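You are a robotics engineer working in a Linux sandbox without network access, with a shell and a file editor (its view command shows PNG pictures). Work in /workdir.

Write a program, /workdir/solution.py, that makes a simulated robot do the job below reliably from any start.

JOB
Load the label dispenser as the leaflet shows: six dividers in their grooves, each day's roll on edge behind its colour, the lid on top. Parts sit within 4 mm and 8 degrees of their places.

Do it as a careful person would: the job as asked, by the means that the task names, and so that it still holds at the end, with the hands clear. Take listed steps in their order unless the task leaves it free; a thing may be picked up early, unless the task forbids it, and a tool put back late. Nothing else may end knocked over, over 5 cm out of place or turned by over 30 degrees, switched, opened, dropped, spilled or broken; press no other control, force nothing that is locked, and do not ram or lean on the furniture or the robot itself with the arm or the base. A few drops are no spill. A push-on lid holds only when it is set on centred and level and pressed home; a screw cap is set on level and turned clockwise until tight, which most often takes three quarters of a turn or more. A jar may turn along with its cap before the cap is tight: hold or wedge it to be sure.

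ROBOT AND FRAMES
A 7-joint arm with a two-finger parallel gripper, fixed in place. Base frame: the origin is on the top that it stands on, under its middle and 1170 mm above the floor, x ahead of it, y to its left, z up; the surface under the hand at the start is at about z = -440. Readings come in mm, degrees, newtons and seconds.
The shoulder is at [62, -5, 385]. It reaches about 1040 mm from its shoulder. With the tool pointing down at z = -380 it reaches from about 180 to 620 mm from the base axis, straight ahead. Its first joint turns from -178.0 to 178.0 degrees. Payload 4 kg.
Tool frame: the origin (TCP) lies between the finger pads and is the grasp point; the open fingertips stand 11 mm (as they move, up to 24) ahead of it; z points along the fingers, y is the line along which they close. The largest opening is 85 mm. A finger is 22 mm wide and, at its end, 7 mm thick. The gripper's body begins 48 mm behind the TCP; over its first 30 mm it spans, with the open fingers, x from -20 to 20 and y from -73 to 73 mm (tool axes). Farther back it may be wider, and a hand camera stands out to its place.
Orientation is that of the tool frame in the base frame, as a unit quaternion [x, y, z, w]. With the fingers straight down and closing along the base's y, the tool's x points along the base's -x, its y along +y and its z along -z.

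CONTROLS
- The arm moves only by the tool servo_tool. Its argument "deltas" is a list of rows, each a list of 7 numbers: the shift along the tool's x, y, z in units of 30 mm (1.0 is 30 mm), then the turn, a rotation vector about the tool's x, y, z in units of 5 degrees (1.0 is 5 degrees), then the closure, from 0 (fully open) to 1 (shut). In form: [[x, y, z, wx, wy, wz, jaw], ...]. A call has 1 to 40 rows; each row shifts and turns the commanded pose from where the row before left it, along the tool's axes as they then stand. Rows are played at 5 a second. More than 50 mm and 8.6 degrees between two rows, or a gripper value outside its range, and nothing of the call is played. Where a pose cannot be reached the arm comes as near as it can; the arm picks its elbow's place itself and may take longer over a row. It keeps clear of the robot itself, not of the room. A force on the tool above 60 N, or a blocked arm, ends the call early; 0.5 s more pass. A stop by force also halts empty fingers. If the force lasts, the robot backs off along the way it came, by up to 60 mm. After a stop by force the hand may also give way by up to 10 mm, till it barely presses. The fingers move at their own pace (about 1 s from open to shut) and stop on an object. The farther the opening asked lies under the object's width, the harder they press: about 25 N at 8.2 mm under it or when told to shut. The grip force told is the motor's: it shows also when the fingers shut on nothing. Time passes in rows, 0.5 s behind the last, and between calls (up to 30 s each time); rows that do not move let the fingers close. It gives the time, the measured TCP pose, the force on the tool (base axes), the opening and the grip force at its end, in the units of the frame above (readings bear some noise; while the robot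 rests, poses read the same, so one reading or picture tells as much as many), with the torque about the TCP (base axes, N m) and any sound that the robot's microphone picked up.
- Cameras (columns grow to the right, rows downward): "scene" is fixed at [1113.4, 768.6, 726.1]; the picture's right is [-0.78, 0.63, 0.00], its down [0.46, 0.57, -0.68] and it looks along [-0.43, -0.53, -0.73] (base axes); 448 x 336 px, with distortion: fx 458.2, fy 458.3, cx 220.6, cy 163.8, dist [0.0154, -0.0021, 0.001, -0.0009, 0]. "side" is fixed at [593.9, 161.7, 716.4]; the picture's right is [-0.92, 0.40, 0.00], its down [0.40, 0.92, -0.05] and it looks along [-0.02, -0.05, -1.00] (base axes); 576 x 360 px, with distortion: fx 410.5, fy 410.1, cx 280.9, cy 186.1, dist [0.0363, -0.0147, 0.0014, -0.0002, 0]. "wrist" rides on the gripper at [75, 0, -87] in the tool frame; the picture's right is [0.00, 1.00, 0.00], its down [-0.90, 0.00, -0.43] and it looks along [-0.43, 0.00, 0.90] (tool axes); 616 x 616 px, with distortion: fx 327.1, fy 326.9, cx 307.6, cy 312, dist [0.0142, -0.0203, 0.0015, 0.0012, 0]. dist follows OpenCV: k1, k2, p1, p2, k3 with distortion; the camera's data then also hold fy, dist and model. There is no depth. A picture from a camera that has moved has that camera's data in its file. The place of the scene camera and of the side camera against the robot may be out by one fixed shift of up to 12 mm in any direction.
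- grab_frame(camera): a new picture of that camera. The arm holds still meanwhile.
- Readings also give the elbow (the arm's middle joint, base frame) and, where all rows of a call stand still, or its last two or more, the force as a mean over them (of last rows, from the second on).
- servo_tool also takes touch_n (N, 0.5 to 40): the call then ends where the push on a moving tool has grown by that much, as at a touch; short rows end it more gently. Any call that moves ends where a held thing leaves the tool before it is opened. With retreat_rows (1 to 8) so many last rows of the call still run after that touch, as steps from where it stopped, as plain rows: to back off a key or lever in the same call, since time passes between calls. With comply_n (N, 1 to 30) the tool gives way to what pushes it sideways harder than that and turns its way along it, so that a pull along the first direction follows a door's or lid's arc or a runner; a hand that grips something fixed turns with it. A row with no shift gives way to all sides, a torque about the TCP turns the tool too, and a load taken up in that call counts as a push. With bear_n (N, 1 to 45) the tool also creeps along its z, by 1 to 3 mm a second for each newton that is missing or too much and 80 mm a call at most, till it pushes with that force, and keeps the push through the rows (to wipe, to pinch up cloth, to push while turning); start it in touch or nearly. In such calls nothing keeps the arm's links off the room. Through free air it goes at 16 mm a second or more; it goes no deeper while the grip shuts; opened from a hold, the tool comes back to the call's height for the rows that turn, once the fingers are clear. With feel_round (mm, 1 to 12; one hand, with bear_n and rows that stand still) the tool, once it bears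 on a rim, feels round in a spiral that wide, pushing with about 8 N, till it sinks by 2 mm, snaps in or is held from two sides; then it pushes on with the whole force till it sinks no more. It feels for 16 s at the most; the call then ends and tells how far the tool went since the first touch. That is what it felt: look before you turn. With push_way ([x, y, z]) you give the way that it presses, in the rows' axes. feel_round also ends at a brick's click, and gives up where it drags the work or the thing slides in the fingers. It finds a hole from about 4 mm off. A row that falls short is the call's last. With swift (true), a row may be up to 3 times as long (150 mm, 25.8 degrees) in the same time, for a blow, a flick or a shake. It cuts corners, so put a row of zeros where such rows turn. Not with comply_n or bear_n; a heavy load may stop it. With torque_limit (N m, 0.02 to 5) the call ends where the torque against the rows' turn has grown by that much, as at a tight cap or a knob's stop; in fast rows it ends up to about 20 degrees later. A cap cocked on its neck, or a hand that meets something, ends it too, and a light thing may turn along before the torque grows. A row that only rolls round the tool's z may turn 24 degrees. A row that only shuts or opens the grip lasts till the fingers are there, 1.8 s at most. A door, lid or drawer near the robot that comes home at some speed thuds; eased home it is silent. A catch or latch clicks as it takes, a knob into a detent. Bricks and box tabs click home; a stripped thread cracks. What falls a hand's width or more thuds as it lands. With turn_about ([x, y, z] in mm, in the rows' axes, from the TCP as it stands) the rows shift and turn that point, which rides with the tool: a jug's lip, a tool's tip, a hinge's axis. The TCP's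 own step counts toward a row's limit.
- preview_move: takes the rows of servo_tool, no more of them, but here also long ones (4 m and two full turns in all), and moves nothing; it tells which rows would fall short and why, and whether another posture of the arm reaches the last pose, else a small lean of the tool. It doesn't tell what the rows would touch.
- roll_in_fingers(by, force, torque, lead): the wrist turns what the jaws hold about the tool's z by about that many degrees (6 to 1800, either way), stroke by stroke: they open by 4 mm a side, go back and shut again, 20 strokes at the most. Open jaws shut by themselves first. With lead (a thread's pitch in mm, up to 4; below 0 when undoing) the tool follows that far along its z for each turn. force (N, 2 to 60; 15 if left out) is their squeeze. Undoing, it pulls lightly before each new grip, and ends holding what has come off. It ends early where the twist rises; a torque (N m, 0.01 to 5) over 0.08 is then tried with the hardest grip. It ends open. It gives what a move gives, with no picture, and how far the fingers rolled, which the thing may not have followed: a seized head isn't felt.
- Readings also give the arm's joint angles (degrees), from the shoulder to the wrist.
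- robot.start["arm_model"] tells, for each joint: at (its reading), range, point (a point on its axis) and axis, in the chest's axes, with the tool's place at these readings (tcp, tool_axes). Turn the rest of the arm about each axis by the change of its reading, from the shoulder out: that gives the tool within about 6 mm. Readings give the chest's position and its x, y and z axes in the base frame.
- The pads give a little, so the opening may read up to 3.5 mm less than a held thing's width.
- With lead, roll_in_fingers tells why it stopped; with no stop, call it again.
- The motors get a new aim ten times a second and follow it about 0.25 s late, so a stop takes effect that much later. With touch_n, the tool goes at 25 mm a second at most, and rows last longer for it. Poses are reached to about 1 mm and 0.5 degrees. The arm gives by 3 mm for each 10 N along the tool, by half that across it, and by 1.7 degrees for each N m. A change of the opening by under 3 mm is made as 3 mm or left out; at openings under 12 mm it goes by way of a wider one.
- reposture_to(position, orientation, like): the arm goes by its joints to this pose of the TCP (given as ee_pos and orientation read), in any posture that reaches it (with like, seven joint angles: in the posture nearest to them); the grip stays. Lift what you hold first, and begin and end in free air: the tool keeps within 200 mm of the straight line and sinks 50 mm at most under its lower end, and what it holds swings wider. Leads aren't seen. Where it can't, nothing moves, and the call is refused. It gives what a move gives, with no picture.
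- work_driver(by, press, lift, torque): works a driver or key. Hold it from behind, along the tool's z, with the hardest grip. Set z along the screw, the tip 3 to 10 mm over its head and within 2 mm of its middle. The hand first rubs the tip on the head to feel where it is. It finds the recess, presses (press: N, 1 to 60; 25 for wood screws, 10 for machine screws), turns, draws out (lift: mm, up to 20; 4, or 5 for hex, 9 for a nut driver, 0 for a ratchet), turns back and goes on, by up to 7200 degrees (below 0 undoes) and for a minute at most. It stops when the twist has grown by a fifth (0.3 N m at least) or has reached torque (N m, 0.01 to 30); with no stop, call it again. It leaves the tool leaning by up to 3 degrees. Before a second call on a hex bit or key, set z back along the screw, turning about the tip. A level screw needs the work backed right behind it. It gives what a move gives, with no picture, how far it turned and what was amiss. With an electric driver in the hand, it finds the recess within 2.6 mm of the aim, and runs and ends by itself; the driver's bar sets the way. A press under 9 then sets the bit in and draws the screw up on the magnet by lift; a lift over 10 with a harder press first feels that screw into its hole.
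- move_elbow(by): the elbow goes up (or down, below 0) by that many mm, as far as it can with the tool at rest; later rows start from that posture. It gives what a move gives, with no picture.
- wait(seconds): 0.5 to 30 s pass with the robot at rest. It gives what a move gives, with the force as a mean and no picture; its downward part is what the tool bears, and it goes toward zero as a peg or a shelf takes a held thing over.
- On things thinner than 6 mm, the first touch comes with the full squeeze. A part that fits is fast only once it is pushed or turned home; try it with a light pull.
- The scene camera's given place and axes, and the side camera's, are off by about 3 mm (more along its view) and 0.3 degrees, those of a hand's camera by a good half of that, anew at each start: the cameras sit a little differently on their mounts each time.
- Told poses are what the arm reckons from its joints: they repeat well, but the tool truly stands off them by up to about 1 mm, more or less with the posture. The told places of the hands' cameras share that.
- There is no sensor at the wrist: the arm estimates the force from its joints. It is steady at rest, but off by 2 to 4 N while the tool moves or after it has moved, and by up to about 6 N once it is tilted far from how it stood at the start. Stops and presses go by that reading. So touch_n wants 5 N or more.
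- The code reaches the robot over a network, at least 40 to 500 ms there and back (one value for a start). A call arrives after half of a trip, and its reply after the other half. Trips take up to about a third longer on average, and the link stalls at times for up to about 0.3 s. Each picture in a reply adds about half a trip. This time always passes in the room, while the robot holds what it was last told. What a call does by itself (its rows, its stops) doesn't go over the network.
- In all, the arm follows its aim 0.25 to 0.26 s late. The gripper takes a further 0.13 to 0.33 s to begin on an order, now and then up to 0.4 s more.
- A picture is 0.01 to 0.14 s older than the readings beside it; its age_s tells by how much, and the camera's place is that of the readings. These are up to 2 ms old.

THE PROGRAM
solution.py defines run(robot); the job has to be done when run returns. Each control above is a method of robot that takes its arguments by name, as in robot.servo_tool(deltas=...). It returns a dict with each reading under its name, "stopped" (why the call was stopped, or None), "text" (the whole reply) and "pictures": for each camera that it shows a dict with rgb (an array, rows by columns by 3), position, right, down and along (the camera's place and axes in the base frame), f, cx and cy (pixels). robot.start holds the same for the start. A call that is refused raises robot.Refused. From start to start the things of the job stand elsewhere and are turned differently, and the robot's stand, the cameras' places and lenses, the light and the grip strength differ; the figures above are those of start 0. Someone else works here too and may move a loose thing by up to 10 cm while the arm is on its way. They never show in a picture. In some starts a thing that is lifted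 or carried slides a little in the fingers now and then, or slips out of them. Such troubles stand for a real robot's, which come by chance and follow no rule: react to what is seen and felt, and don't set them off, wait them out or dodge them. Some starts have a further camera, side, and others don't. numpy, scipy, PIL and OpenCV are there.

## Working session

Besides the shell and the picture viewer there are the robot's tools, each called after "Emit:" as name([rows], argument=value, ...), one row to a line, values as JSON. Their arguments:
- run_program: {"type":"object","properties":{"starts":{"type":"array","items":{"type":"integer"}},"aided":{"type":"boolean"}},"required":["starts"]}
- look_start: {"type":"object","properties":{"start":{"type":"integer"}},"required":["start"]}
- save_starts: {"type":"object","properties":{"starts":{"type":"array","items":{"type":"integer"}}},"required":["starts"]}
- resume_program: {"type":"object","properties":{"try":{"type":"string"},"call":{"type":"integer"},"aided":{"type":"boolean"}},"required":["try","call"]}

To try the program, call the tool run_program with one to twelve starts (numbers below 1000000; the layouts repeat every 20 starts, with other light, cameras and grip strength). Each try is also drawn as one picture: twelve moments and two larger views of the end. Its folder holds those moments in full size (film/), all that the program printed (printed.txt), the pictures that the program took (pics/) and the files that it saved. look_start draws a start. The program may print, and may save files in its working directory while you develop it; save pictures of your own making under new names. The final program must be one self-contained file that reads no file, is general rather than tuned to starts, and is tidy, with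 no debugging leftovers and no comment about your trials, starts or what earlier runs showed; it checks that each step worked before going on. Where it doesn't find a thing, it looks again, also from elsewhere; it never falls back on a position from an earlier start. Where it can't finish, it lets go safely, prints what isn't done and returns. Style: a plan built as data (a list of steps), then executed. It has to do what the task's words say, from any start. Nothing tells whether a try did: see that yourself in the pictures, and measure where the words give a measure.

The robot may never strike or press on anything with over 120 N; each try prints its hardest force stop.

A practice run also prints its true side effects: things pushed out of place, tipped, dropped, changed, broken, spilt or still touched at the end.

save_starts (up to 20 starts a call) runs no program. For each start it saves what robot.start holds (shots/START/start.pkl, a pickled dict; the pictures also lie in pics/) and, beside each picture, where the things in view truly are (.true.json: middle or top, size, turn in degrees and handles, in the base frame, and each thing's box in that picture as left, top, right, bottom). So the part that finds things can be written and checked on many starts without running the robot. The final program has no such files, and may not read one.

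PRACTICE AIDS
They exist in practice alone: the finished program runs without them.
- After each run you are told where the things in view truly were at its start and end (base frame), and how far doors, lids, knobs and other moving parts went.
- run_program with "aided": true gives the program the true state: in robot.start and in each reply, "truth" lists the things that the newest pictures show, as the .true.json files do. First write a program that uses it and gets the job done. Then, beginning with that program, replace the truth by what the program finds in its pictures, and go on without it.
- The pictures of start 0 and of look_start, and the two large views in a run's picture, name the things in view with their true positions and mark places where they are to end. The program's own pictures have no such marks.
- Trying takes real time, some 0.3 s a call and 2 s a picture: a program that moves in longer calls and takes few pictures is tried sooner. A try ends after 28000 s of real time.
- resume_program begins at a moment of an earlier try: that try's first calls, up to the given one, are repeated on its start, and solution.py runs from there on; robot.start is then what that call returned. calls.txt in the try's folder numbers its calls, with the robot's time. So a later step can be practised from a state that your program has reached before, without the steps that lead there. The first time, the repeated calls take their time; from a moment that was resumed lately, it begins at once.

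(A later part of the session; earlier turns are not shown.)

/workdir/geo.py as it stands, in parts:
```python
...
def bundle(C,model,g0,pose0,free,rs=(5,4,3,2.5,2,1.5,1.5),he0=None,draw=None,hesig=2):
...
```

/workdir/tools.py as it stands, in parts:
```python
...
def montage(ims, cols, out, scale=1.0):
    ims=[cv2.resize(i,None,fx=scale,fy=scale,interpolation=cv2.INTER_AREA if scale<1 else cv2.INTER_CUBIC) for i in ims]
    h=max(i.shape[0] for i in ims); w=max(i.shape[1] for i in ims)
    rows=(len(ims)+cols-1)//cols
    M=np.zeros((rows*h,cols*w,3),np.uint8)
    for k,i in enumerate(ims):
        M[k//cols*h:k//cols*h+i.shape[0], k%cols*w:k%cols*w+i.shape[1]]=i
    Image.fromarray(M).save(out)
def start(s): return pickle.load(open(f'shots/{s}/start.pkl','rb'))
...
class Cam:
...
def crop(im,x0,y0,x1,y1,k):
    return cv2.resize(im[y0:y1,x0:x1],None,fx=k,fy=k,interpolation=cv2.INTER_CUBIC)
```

View /workdir/v/a.png

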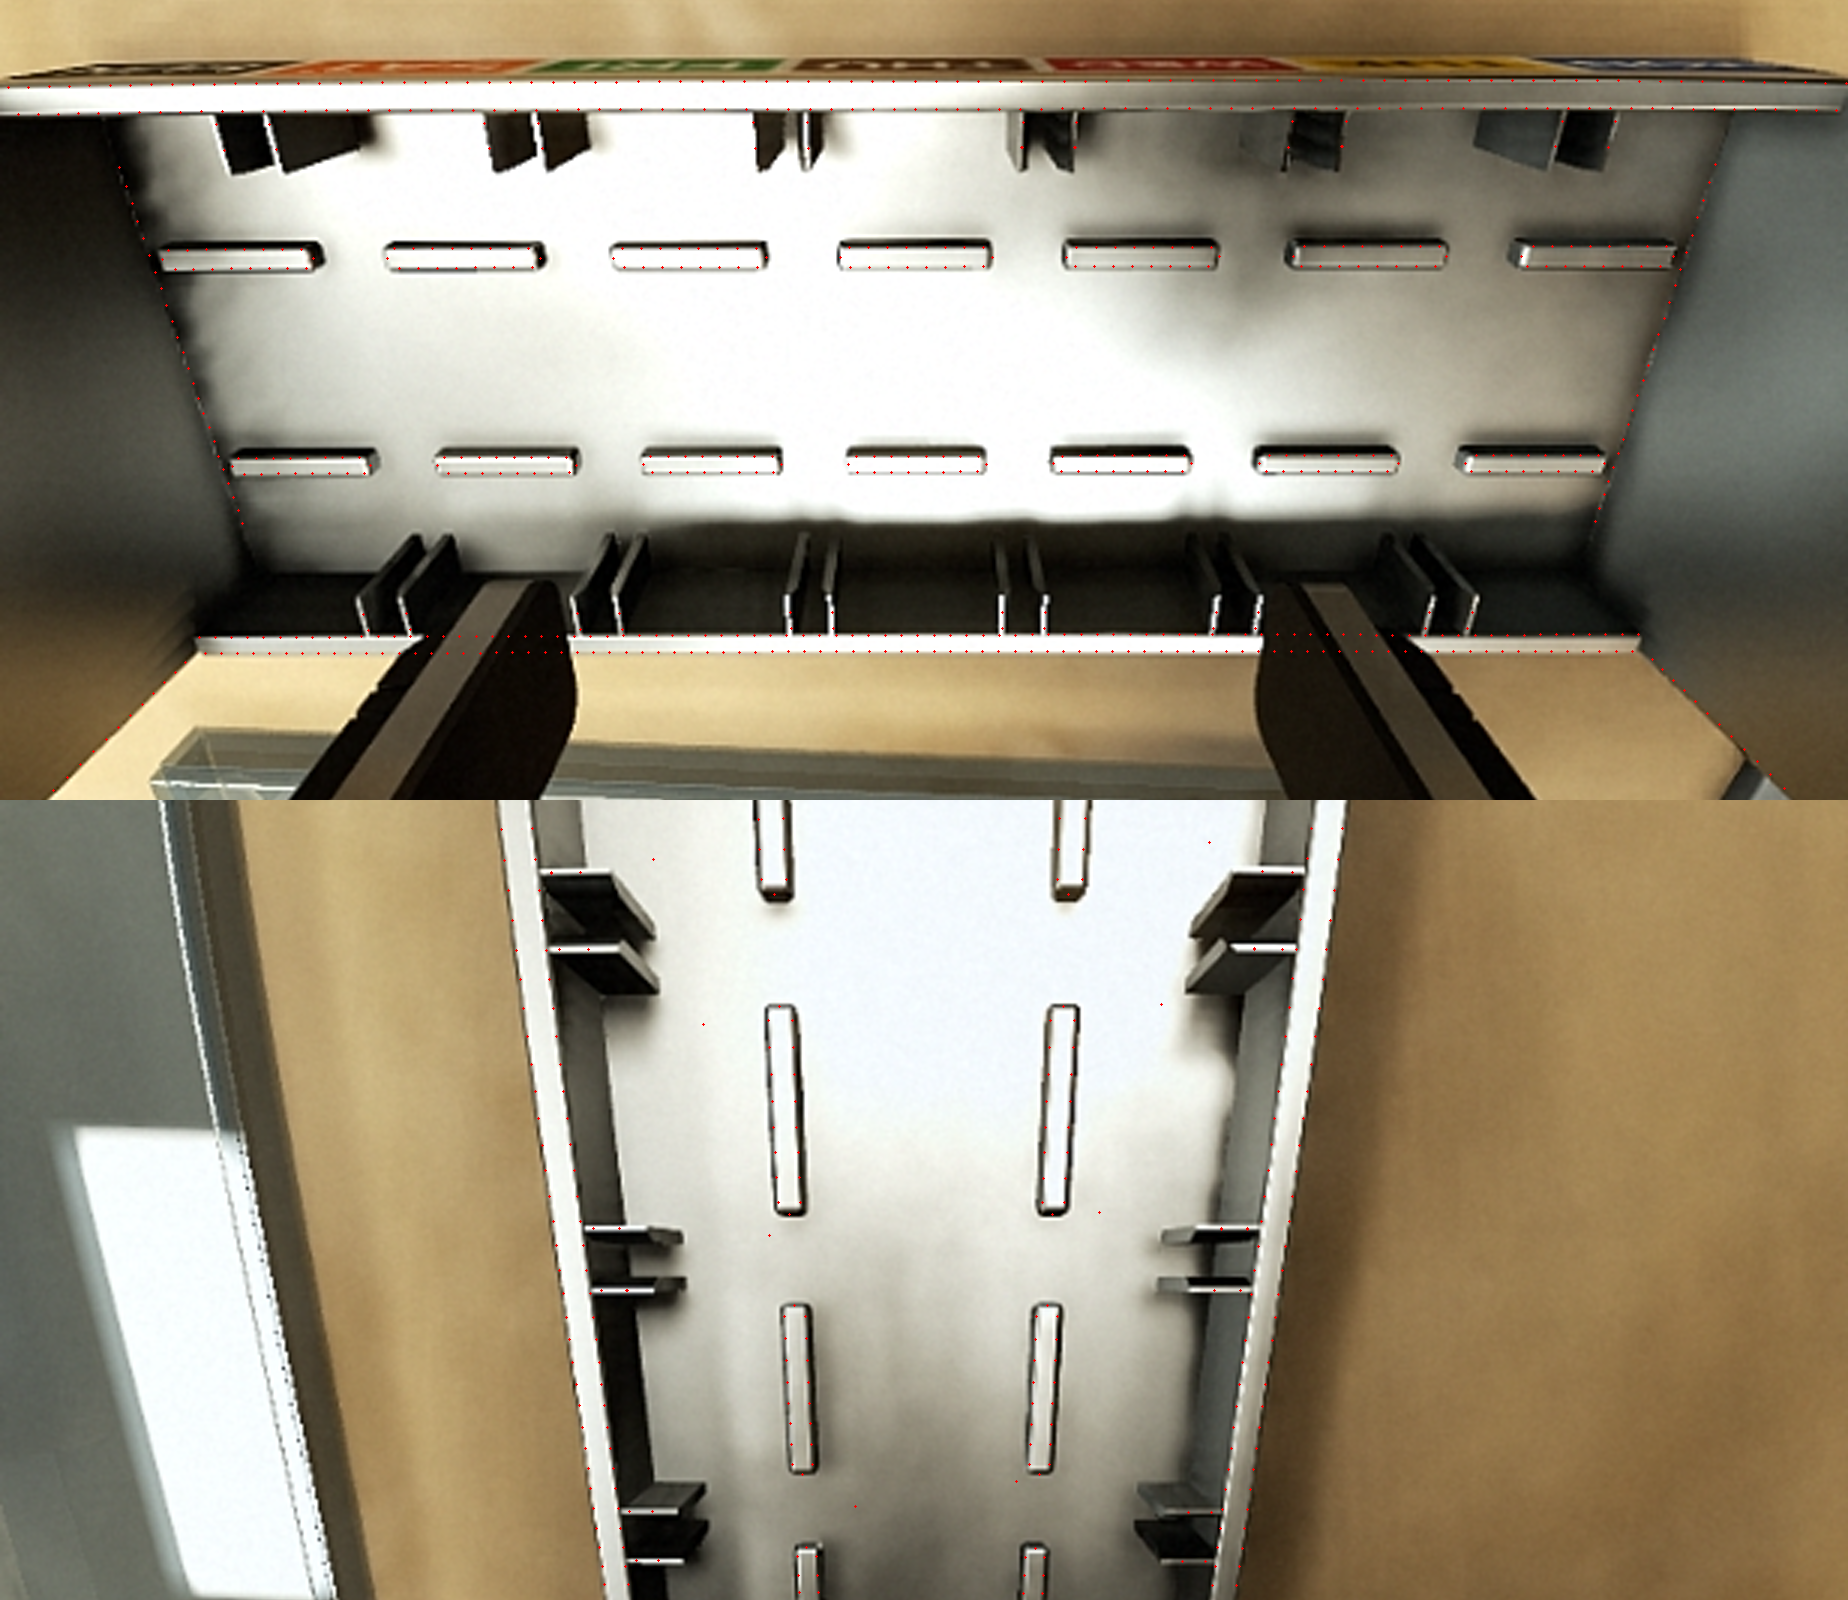

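```bash
cd /workdir; python3 -c "
from tools import *
s=pickle.load(open('runs/003_start7/shots.pkl','rb'))
C=[Cam(x['pictures']['wrist']) for x in s]
s=pickle.load(open('runs/002_start7/shots.pkl','rb'))
D=[Cam(x['pictures']['wrist']) for x in s]
montage([crop(C[3].rgb,0,310,300,520,3),crop(C[8].rgb,0,0,300,210,3),crop(D[10].rgb,100,220,400,430,3),crop(D[7].rgb,140,180,440,390,3),crop(D[8].rgb,190,130,490,340,3),crop(D[5].rgb,316,170,616,420,2.5)],2,'v/a.png')
"
```

```text
(no output)
```

View /workdir/v/a.png

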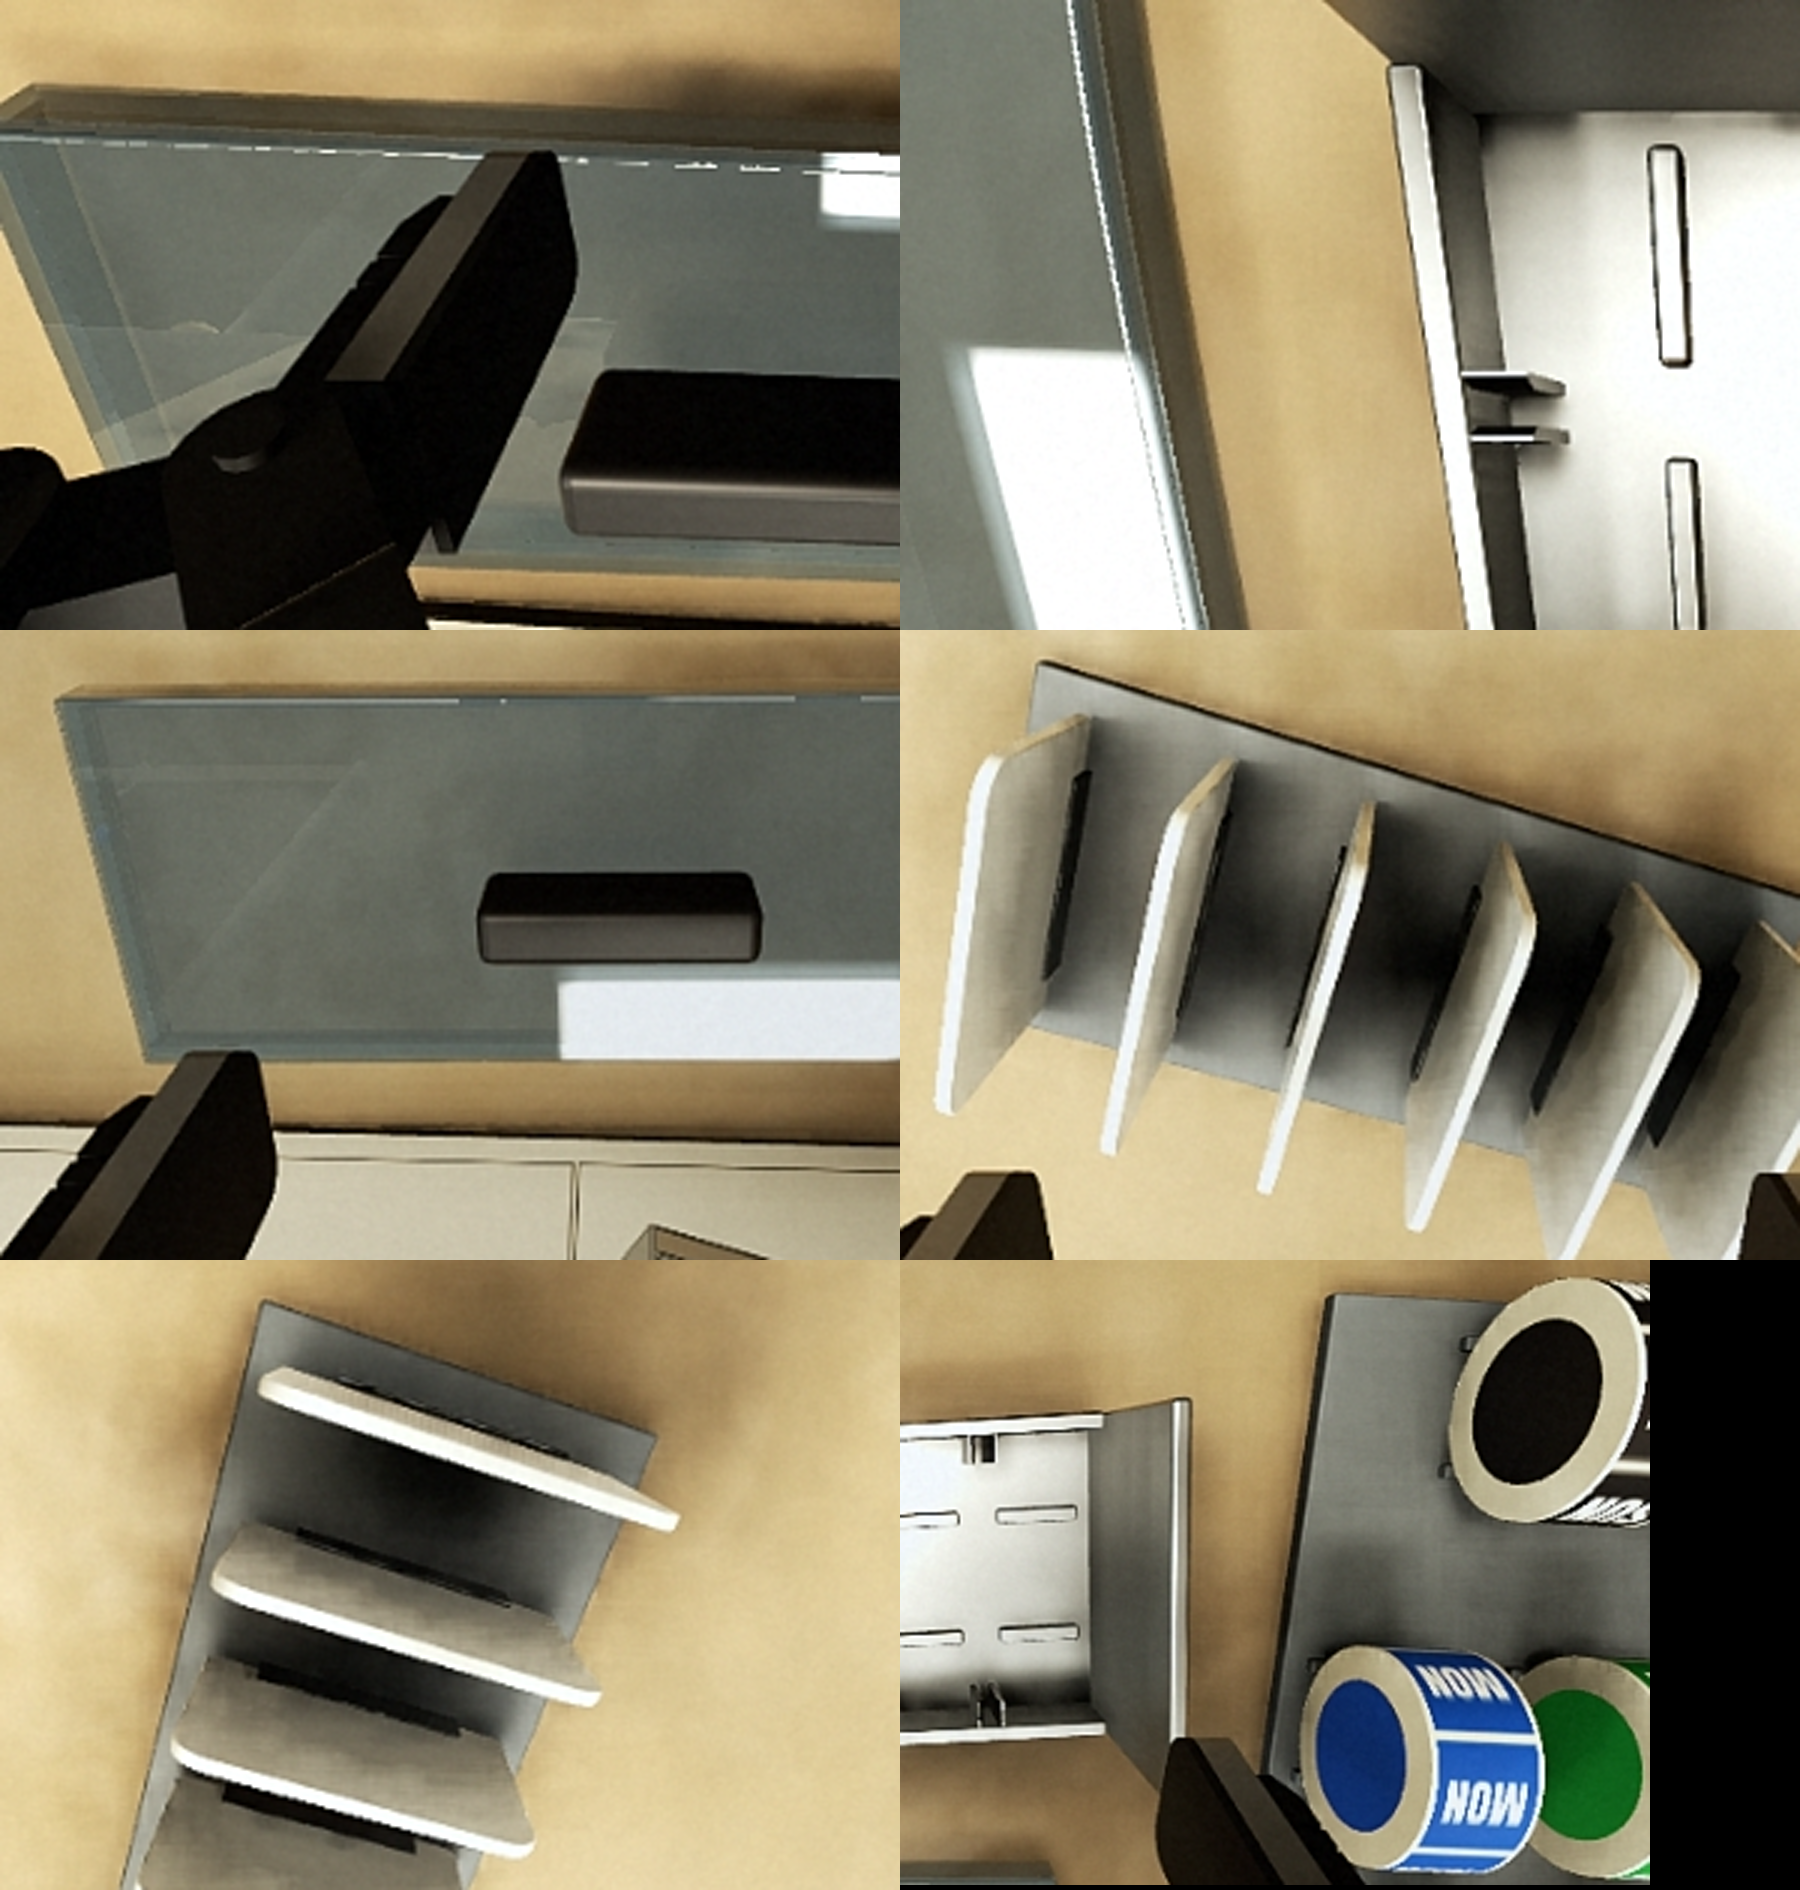

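```bash
cd /workdir; cat > geo2.py <<'E'
from geo import *
s=pickle.load(open('runs/003_start7/shots.pkl','rb')); C=[Cam(x['pictures']['wrist']) for x in s]
s=pickle.load(open('runs/002_start7/shots.pkl','rb')); D=[Cam(x['pictures']['wrist']) for x in s]
he=[.88,.3,.58,0,-.06,.05]
def rectg(a,b,z,c=0): return [((c-a,-b,z),(c+a,-b,z)),((c-a,b,z),(c+a,b,z)),((c-a,-b,z),(c-a,b,z)),((c+a,-b,z),(c+a,b,z))]
def lid(g):
    S=rectg(g['L'],g['W'],g['h'])+rectg(g['L0'],g['W0'],g['h0'])+rectg(g['a'],g['b'],g['H'])+rectg(g['a0'],g['b0'],g['h1'])
    return S,[((-g['L'],-g['W'],0),(g['L'],g['W'],g['h'])),((-g['a'],-g['b'],0),(g['a'],g['b'],g['H']))]
g=dict(L=118.5,W=46,h=12,L0=118.5,W0=46,h0=0,a=29,b=7,H=36,a0=29,b0=7,h1=12)
x,g,im1=bundle([D[0],D[1],D[2],D[3],D[5],D[6],D[10],C[3],C[4],C[5],C[7],C[8],C[10],C[11]],lid,g,[389,-210,0,-90],g.keys(),he0=he,hesig=.01,rs=(8,6,5,4,3,2.5,2))
def rack(g):
    S=rectg(g['L'],g['W'],g['h']);B=[]
    for k in np.arange(-2.5,3):
        c=k*g['p'];t=g['t'];w=g['w']
        S+=[((c+s*t,-32,g['H']),(c+s*t,32,g['H'])) for s in(-1,1)]+[((c+s*t,u*w,12),(c+s*t,u*w,60)) for s in(-1,1) for u in(-1,1)]
        S+=[((c+s*t,-g['r'],g['rz']),(c+s*t,g['r'],g['rz'])) for s in(-1,1)]+[((c+s*g['ro'],-g['r'],g['h']),(c+s*g['ro'],g['r'],g['h'])) for s in(-1,1)]
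        B+=[((c-t,-w,0),(c+t,w,g['H']))]
    return S,B
g=dict(L=99,W=42,h=6,p=33,t=1.5,w=37.5,H=66,r=24,rz=13,ro=4)
x,g,im2=bundle([D[7],D[8],D[4],D[3]],rack,g,[227.5,-472,0,-107],g.keys(),he0=he,hesig=.01,rs=(8,6,5,4,3,2.5,2))
def roll(g):
    S=[];a=np.linspace(0,2*np.pi,37);z=g['z']
    for r,w in((g['R'],g['w']),(g['r'],g['w2'])):
        for s in (1,):
            p=[(r*np.cos(t),s*w,z+r*np.sin(t)) for t in a]; S+=list(zip(p[:-1],p[1:]))
    return S,[]
g=dict(R=27.5,r=18.5,w=12.5,w2=12.5,z=33.5)
x,g,im3=bundle([D[3],D[4],D[5],D[6],C[0],C[6],C[11]],roll,g,[298,-9,0,177],['R','r','w2','z'],he0=he,hesig=.01,rs=(8,6,5,4,3,2.5,2))
montage([im1[6][600:1300,300:1500],im2[0][500:1300,400:1500],im3[2][800:1300,1400:],im1[11][:700,:900]],2,'v/a.png',.8)
E
python3 geo2.py | grep -v "^\[\["
```

```text
8 3479 0.42
6 3423 0.28
5 3486 0.25
4 3479 0.24
3 3510 0.25
2.5 3505 0.25
2 3461 0.25
pose [ 390.23 -209.67   -0.    -90.04] he [ 0.88  0.3   0.58  0.   -0.06  0.05]
{'L': 118.23, 'W': 45.59, 'h': 12.15, 'L0': 118.86, 'W0': 46.16, 'h0': -1.26, 'a': 29.44, 'b': 5.81, 'H': 33.94, 'a0': 29.54, 'b0': 7.3, 'h1': 14.67}
8 2158 0.55
6 2239 0.42
5 2209 0.34
4 2190 0.26
3 2177 0.25
2.5 2138 0.24
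2 2116 0.23
pose [ 228.01 -471.64   -0.   -107.18] he [ 0.88  0.3   0.58 -0.   -0.06  0.05]
{'L': 98.05, 'W': 44.87, 'h': 4.77, 'p': 33.03, 't': 1.52, 'w': 37.22, 'H': 64.6, 'r': 24.0, 'rz': 13.5, 'ro': 3.41}
8 341 0.25
6 340 0.22
5 339 0.24
4 338 0.24
3 338 0.25
2.5 337 0.25
2 336 0.24
pose [298.57  -8.49  -0.   176.78] he [ 0.88  0.3   0.58  0.   -0.06  0.05]
{'R': 28.14, 'r': 18.99, 'w': 12.5, 'w2': 13.31, 'z': 32.69}
```

View /workdir/v/a.png

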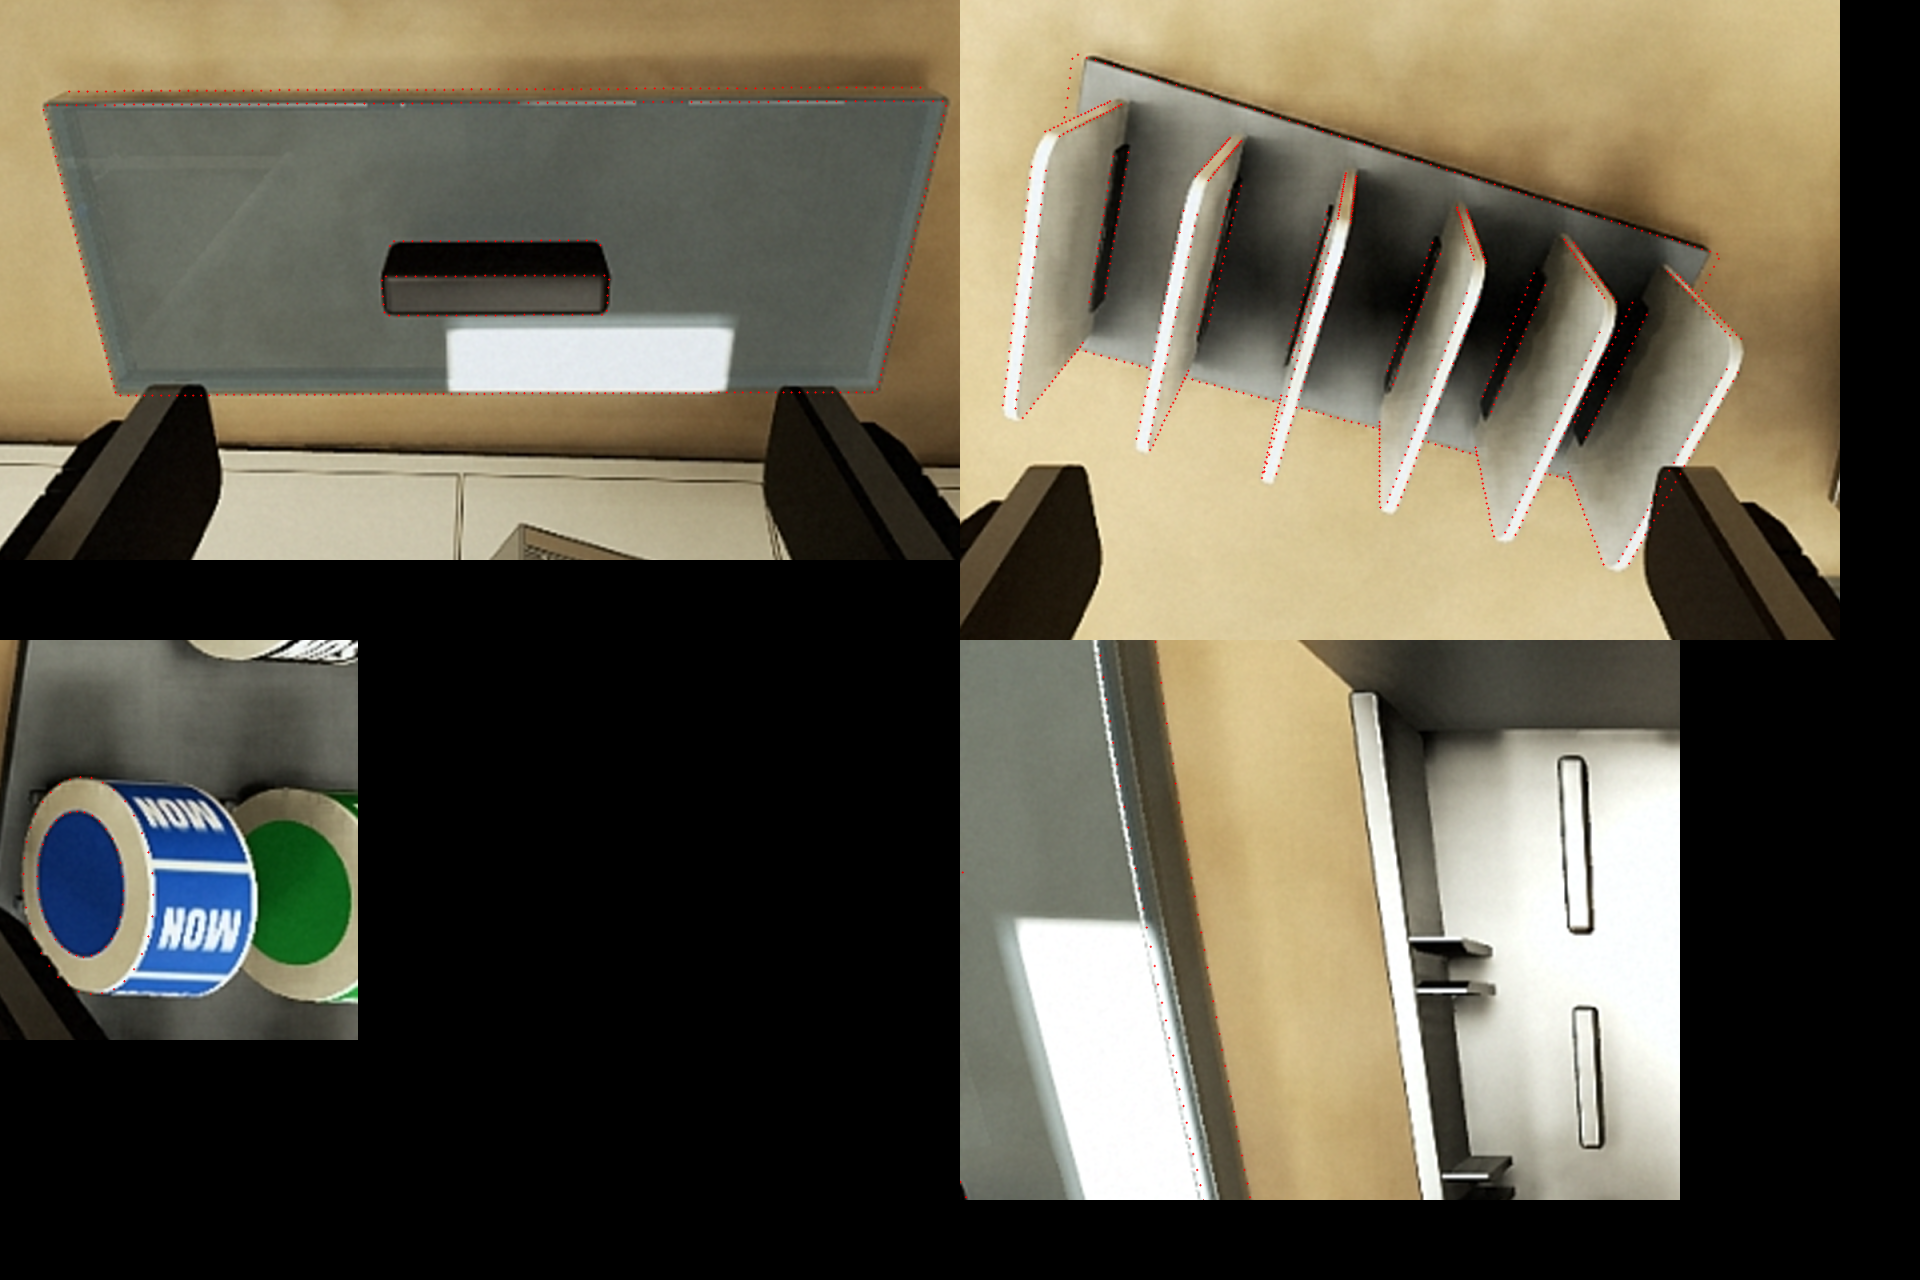

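```bash
cd /workdir; cat > fing.py <<'E'
from geo import *
import copy
s=pickle.load(open('runs/003_start7/shots.pkl','rb')); C=[Cam(x['pictures']['wrist']) for x in s]
def tool(r):
    return np.array(r['ee_pos']),Rot.from_quat(r['orientation']).as_matrix()
for i in (0,5,8,11):
    p,R=tool(s[i]['state']); print(R.T@(C[i].pos-p),(C[i].R@R).round(4).tolist())
for i in (0,1,2):
    st=start(i);p,R=tool(st);c=Cam(st['pictures']['wrist']); print(R.T@(c.pos-p),(c.R@R).round(4).tolist())
med=np.median([c.rgb for c in C[:12]],0).astype(np.uint8)
med=(255*(med/255.)**.6).astype(np.uint8)
Image.fromarray(crop(med,0,330,616,616,3)).save('v/a.png')
E
python3 fing.py
```

```text
[ 74.55976435  -0.3099987  -86.60719047] [[-0.0002, 1.0, -0.0001], [-0.9023, -0.0003, -0.431], [-0.431, 0.0, 0.9023]]
[ 74.44486317   0.22050534 -86.35944491] [[-0.0009, 1.0, 0.0005], [-0.9022, -0.0006, -0.4313], [-0.4313, -0.0008, 0.9022]]
[ 75.1685881   -0.66196778 -86.64280214] [[0.0004, 1.0, 0.0005], [-0.9028, 0.0005, -0.4301], [-0.4301, -0.0003, 0.9028]]
[ 74.57585195   0.19270293 -86.45493145] [[-0.0008, 1.0, 0.0003], [-0.9023, -0.0006, -0.4311], [-0.431, -0.0006, 0.9023]]
[ 75.12769914  -0.6495723  -86.9504277 ] [[-0.0004, 1.0, -0.0004], [-0.9032, -0.0005, -0.4293], [-0.4293, 0.0002, 0.9032]]
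[ 75.02632612  -0.22377643 -86.85010255] [[0.0011, 1.0, -0.0008], [-0.9028, 0.0006, -0.4301], [-0.4301, 0.0012, 0.9028]]
[ 75.1   0.4 -86.8] [[0.0009, 1.0, 0.0002], [-0.9029, 0.0009, -0.4298], [-0.4298, 0.0002, 0.9029]]
```

View /workdir/v/a.png

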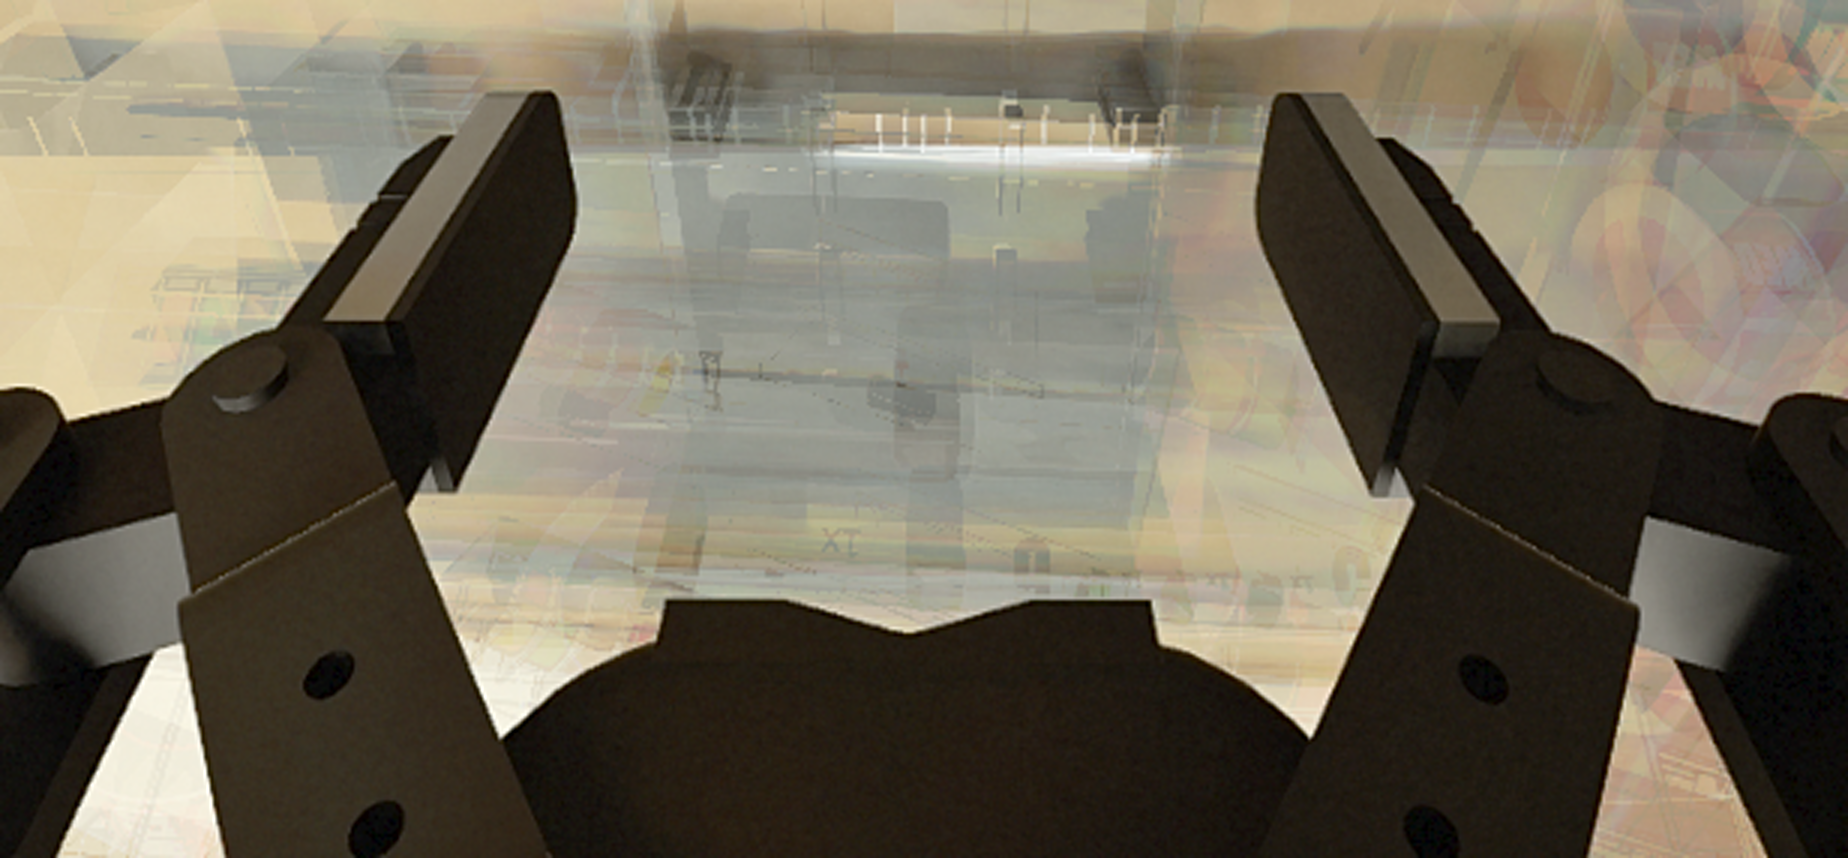

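```bash
cd /workdir; cat > solution.py <<'E'
import numpy as np, pickle, time
from scipy.spatial.transform import Rotation as Rot
def pose(r): return np.array(r['ee_pos'],float), Rot.from_quat(r['orientation']).as_matrix()
def rows_to(p0,R0,p1,R1,jaw,step=40,turn=7):
    rv=Rot.from_matrix(R0.T@R1).as_rotvec()
    n=int(max(1,np.ceil(np.linalg.norm(p1-p0)/step),np.ceil(np.degrees(np.linalg.norm(rv))/turn)))
    out=[];R=R0
    for i in range(n):
        out.append([*(R.T@(p1-p0)/n/30),*(np.degrees(rv)/n/5),jaw]); R=R@Rot.from_rotvec(rv/n).as_matrix()
    return [[float(x) for x in r] for r in out]
def down(yaw,tilt=0):
    return Rot.from_euler('z',yaw,degrees=True).as_matrix()@Rot.from_euler('y',180-tilt,degrees=True).as_matrix()
def run(robot):
    S={'r':robot.start}; shots=[]
    T={t['name']:t for t in robot.start['truth']}
    def go(p,R,jaw=0):
        p0,R0=pose(S['r']); rows=rows_to(p0,R0,np.array(p,float),R,jaw)
        for i in range(0,len(rows),40):
            S['r']=robot.servo_tool(deltas=rows[i:i+40])
        print(np.round(p,1),S['r']['ee_pos'],S['r']['joint angles'],S['r']['stopped'],[l for l in S['r']['text'].split('\n') if 'reach' in l])
    def shot(tag):
        r=robot.grab_frame(camera='wrist'); r['state']=S['r']; r['tag']=tag; shots.append(r)
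    d=np.array(T['label dispenser']['centre']); yaw=T['label dispenser']['yaw']; print(d,yaw)
    go([520,100,0],down(-90))
    go([520,60,-150],down(-180,-20)); shot('over')
    go([560,-150,-150],down(-180,-20)); shot('over')
    go([520,280,-150],down(-180,-20)); shot('over')
    go([d[0]+20,d[1],-250],down(yaw-270,0)); shot('view')
    go([d[0]-20,d[1],-350],down(yaw-270,-10)); shot('view')
    for ax,s,n in [(1,.3,8),(1,-.3,8),(0,.3,5),(2,-1,4),(5,.2,4)]:
        for k in range(n):
            row=[0]*7; row[ax]=s/30 if ax<3 else s/5
            S['r']=robot.servo_tool(deltas=[row]); shot((ax,s))
    for k in range(6):
        go([d[0]-20,d[1]+(30 if k%2 else -30),-350],down(yaw-270,-10)); shot('jump')
        S['r']=robot.wait(seconds=1); shot('wait')
    go([d[0],d[1],-250],down(yaw-270,-10))
    go([d[0],d[1],-290],down(yaw-180,0)); shot('view')
    go([d[0],d[1],-290],down(yaw-270,0)); shot('view')
    go([d[0],d[1],-290],down(yaw-360,0)); shot('view')
    for dz in (-300,-310,-320,-330,-340):
        go([700,-50,dz],down(yaw-270,-10))
    pickle.dump(shots,open('shots.pkl','wb'))
E
```

```text
(no output)
```

Emit:
run_program(starts=[4], aided=true)

```text
start 4: the program ran to its end; ended at 73 s after 105 calls; force stops 0; side effects: none; picture: runs/004_start4/film.png
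truly, at the start (base frame, mm): label dispenser middle [629.0, 52.0, -405.0], turned 96.0 degrees; divider middle [524.0, 240.0, -404.0], turned 90.0 degrees; divider middle [524.0, 273.0, -404.0], turned 90.0 degrees; divider middle [525.0, 306.0, -404.0], turned 90.0 degrees; divider middle [525.0, 339.0, -404.0], turned 90.0 degrees; divider middle [525.0, 372.0, -404.0], turned 90.0 degrees; divider middle [525.0, 405.0, -404.0], turned 90.0 degrees; monday label roll middle [540.0, -124.0, -406.0], turned -7.0 degrees; tuesday label roll middle [525.0, -235.0, -406.0], turned -7.0 degrees; wednesday label roll middle [449.0, -140.0, -406.0], turned -7.0 degrees; thursday label roll middle [616.0, -218.0, -406.0], turned -7.0 degrees; friday label roll middle [532.0, -179.0, -406.0], turned -7.0 degrees; saturday label roll middle [441.0, -196.0, -406.0], turned -7.0 degrees; sunday label roll middle [623.0, -163.0, -406.0], turned -7.0 degrees; dispenser lid middle [496.0, 90.0, -422.0], turned 90.0 degrees
truly, at the end (base frame, mm): label dispenser middle [629.0, 52.0, -405.0], turned 96.0 degrees; divider middle [524.0, 240.0, -404.0], turned 90.0 degrees; divider middle [524.0, 273.0, -404.0], turned 90.0 degrees; divider middle [525.0, 306.0, -404.0], turned 90.0 degrees; divider middle [525.0, 339.0, -404.0], turned 90.0 degrees; divider middle [525.0, 372.0, -404.0], turned 90.0 degrees; divider middle [525.0, 405.0, -404.0], turned 90.0 degrees; monday label roll middle [540.0, -124.0, -406.0], turned -7.0 degrees; tuesday label roll middle [525.0, -235.0, -406.0], turned -7.0 degrees; wednesday label roll middle [449.0, -140.0, -406.0], turned -7.0 degrees; thursday label roll middle [616.0, -218.0, -406.0], turned -7.0 degrees; friday label roll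 middle [532.0, -179.0, -406.0], turned -7.0 degrees; saturday label roll middle [441.0, -196.0, -406.0], turned -7.0 degrees; sunday label roll middle [623.0, -163.0, -406.0], turned -7.0 degrees; dispenser lid middle [496.0, 90.0, -422.0], turned 90.0 degrees; roll cradle middle [533.0, -179.0, -435.0], turned 83.0 degrees
[ 629.   52. -405.] 96.0
[520 100   0] [520.3, 99.9, 0.5] [17.6, 58.8, 8.5, 100.7, -20.0, 22.1, 95.4] None []
[ 520   60 -150] [520.6, 59.1, -150.1] [-15.5, 89.0, -30.5, 108.6, -34.8, -44.3, 51.2] None []
[ 560 -150 -150] [559.9, -149.6, -148.7] [-35.1, 83.2, -19.6, 98.0, -25.0, -19.4, 60.4] None []
[ 520  280 -150] [520.0, 280.3, -151.4] [13.2, 90.9, -38.3, 91.4, -60.7, -47.6, 54.1] None []
[ 649.   52. -250.] [649.4, 51.2, -250.0] [-11.3, 107.1, -47.3, 46.3, -109.0, -47.6, 152.0] None []
[ 609.   52. -350.] [609.6, 53.1, -350.0] [-9.1, 113.0, -31.0, 52.5, -93.5, -23.8, 126.0] None []
[ 609.   22. -350.] [608.8, 23.1, -349.4] [-12.8, 112.7, -30.5, 53.5, -93.3, -22.5, 129.2] None []
[ 609.   82. -350.] [608.8, 82.2, -350.2] [-5.9, 113.3, -31.5, 51.8, -93.0, -24.2, 123.5] None []
[ 609.   22. -350.] [609.2, 22.2, -349.7] [-13.3, 113.0, -31.4, 53.0, -94.1, -23.1, 130.7] None []
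[ 609.   82. -350.] [609.0, 81.9, -350.4] [-5.9, 113.3, -31.5, 51.8, -92.8, -24.3, 123.3] None []
[ 609.   22. -350.] [608.4, 22.3, -350.2] [-13.4, 113.0, -31.1, 53.4, -93.4, -22.4, 130.3] None []
[ 609.   82. -350.] [608.8, 82.0, -350.1] [-6.3, 113.4, -32.1, 51.7, -93.3, -24.4, 124.0] None []
[ 629.   52. -250.] [628.7, 52.2, -249.5] [-11.7, 99.8, -31.3, 67.1, -92.4, -26.3, 121.3] None []
[ 629.   52. -290.] [628.7, 52.2, -266.7] [-18.1, 109.2, -50.6, 58.5, -89.1, -41.2, 175.5] None ['out of reach, approached as far as the arm can: row 6 (row 6: joint 7 at its end (1 is at the shoulder); short by 2.0 mm and 4.0 degrees)']
[ 629.   52. -290.] [629.7, 52.5, -290.1] [-12.3, 113.2, -53.5, 44.5, -98.7, -48.4, 149.2] None []
[ 629.   52. -290.] [629.0, 51.8, -289.9] [-11.5, 111.5, -48.3, 45.4, -103.9, -45.5, 59.4] None []
[ 700  -50 -300] [699.1, -50.9, -301.0] [-19.0, 116.5, -56.6, 33.2, -99.6, -40.7, 166.1] None []
[ 700  -50 -310] [700.8, -49.4, -309.2] [-18.3, 117.7, -57.3, 31.2, -100.1, -40.0, 167.5] None []
[ 700  -50 -320] [699.5, -49.6, -320.3] [-17.2, 119.3, -58.3, 28.1, -100.9, -39.7, 169.8] None []
[ 700  -50 -330] [700.4, -50.3, -329.7] [-15.8, 121.0, -60.1, 23.9, -102.4, -39.9, 173.8] None []
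[ 700  -50 -340] [699.9, -50.2, -340.4] [-14.5, 124.2, -71.4, 19.7, -93.5, -41.7, 175.8] None []
```

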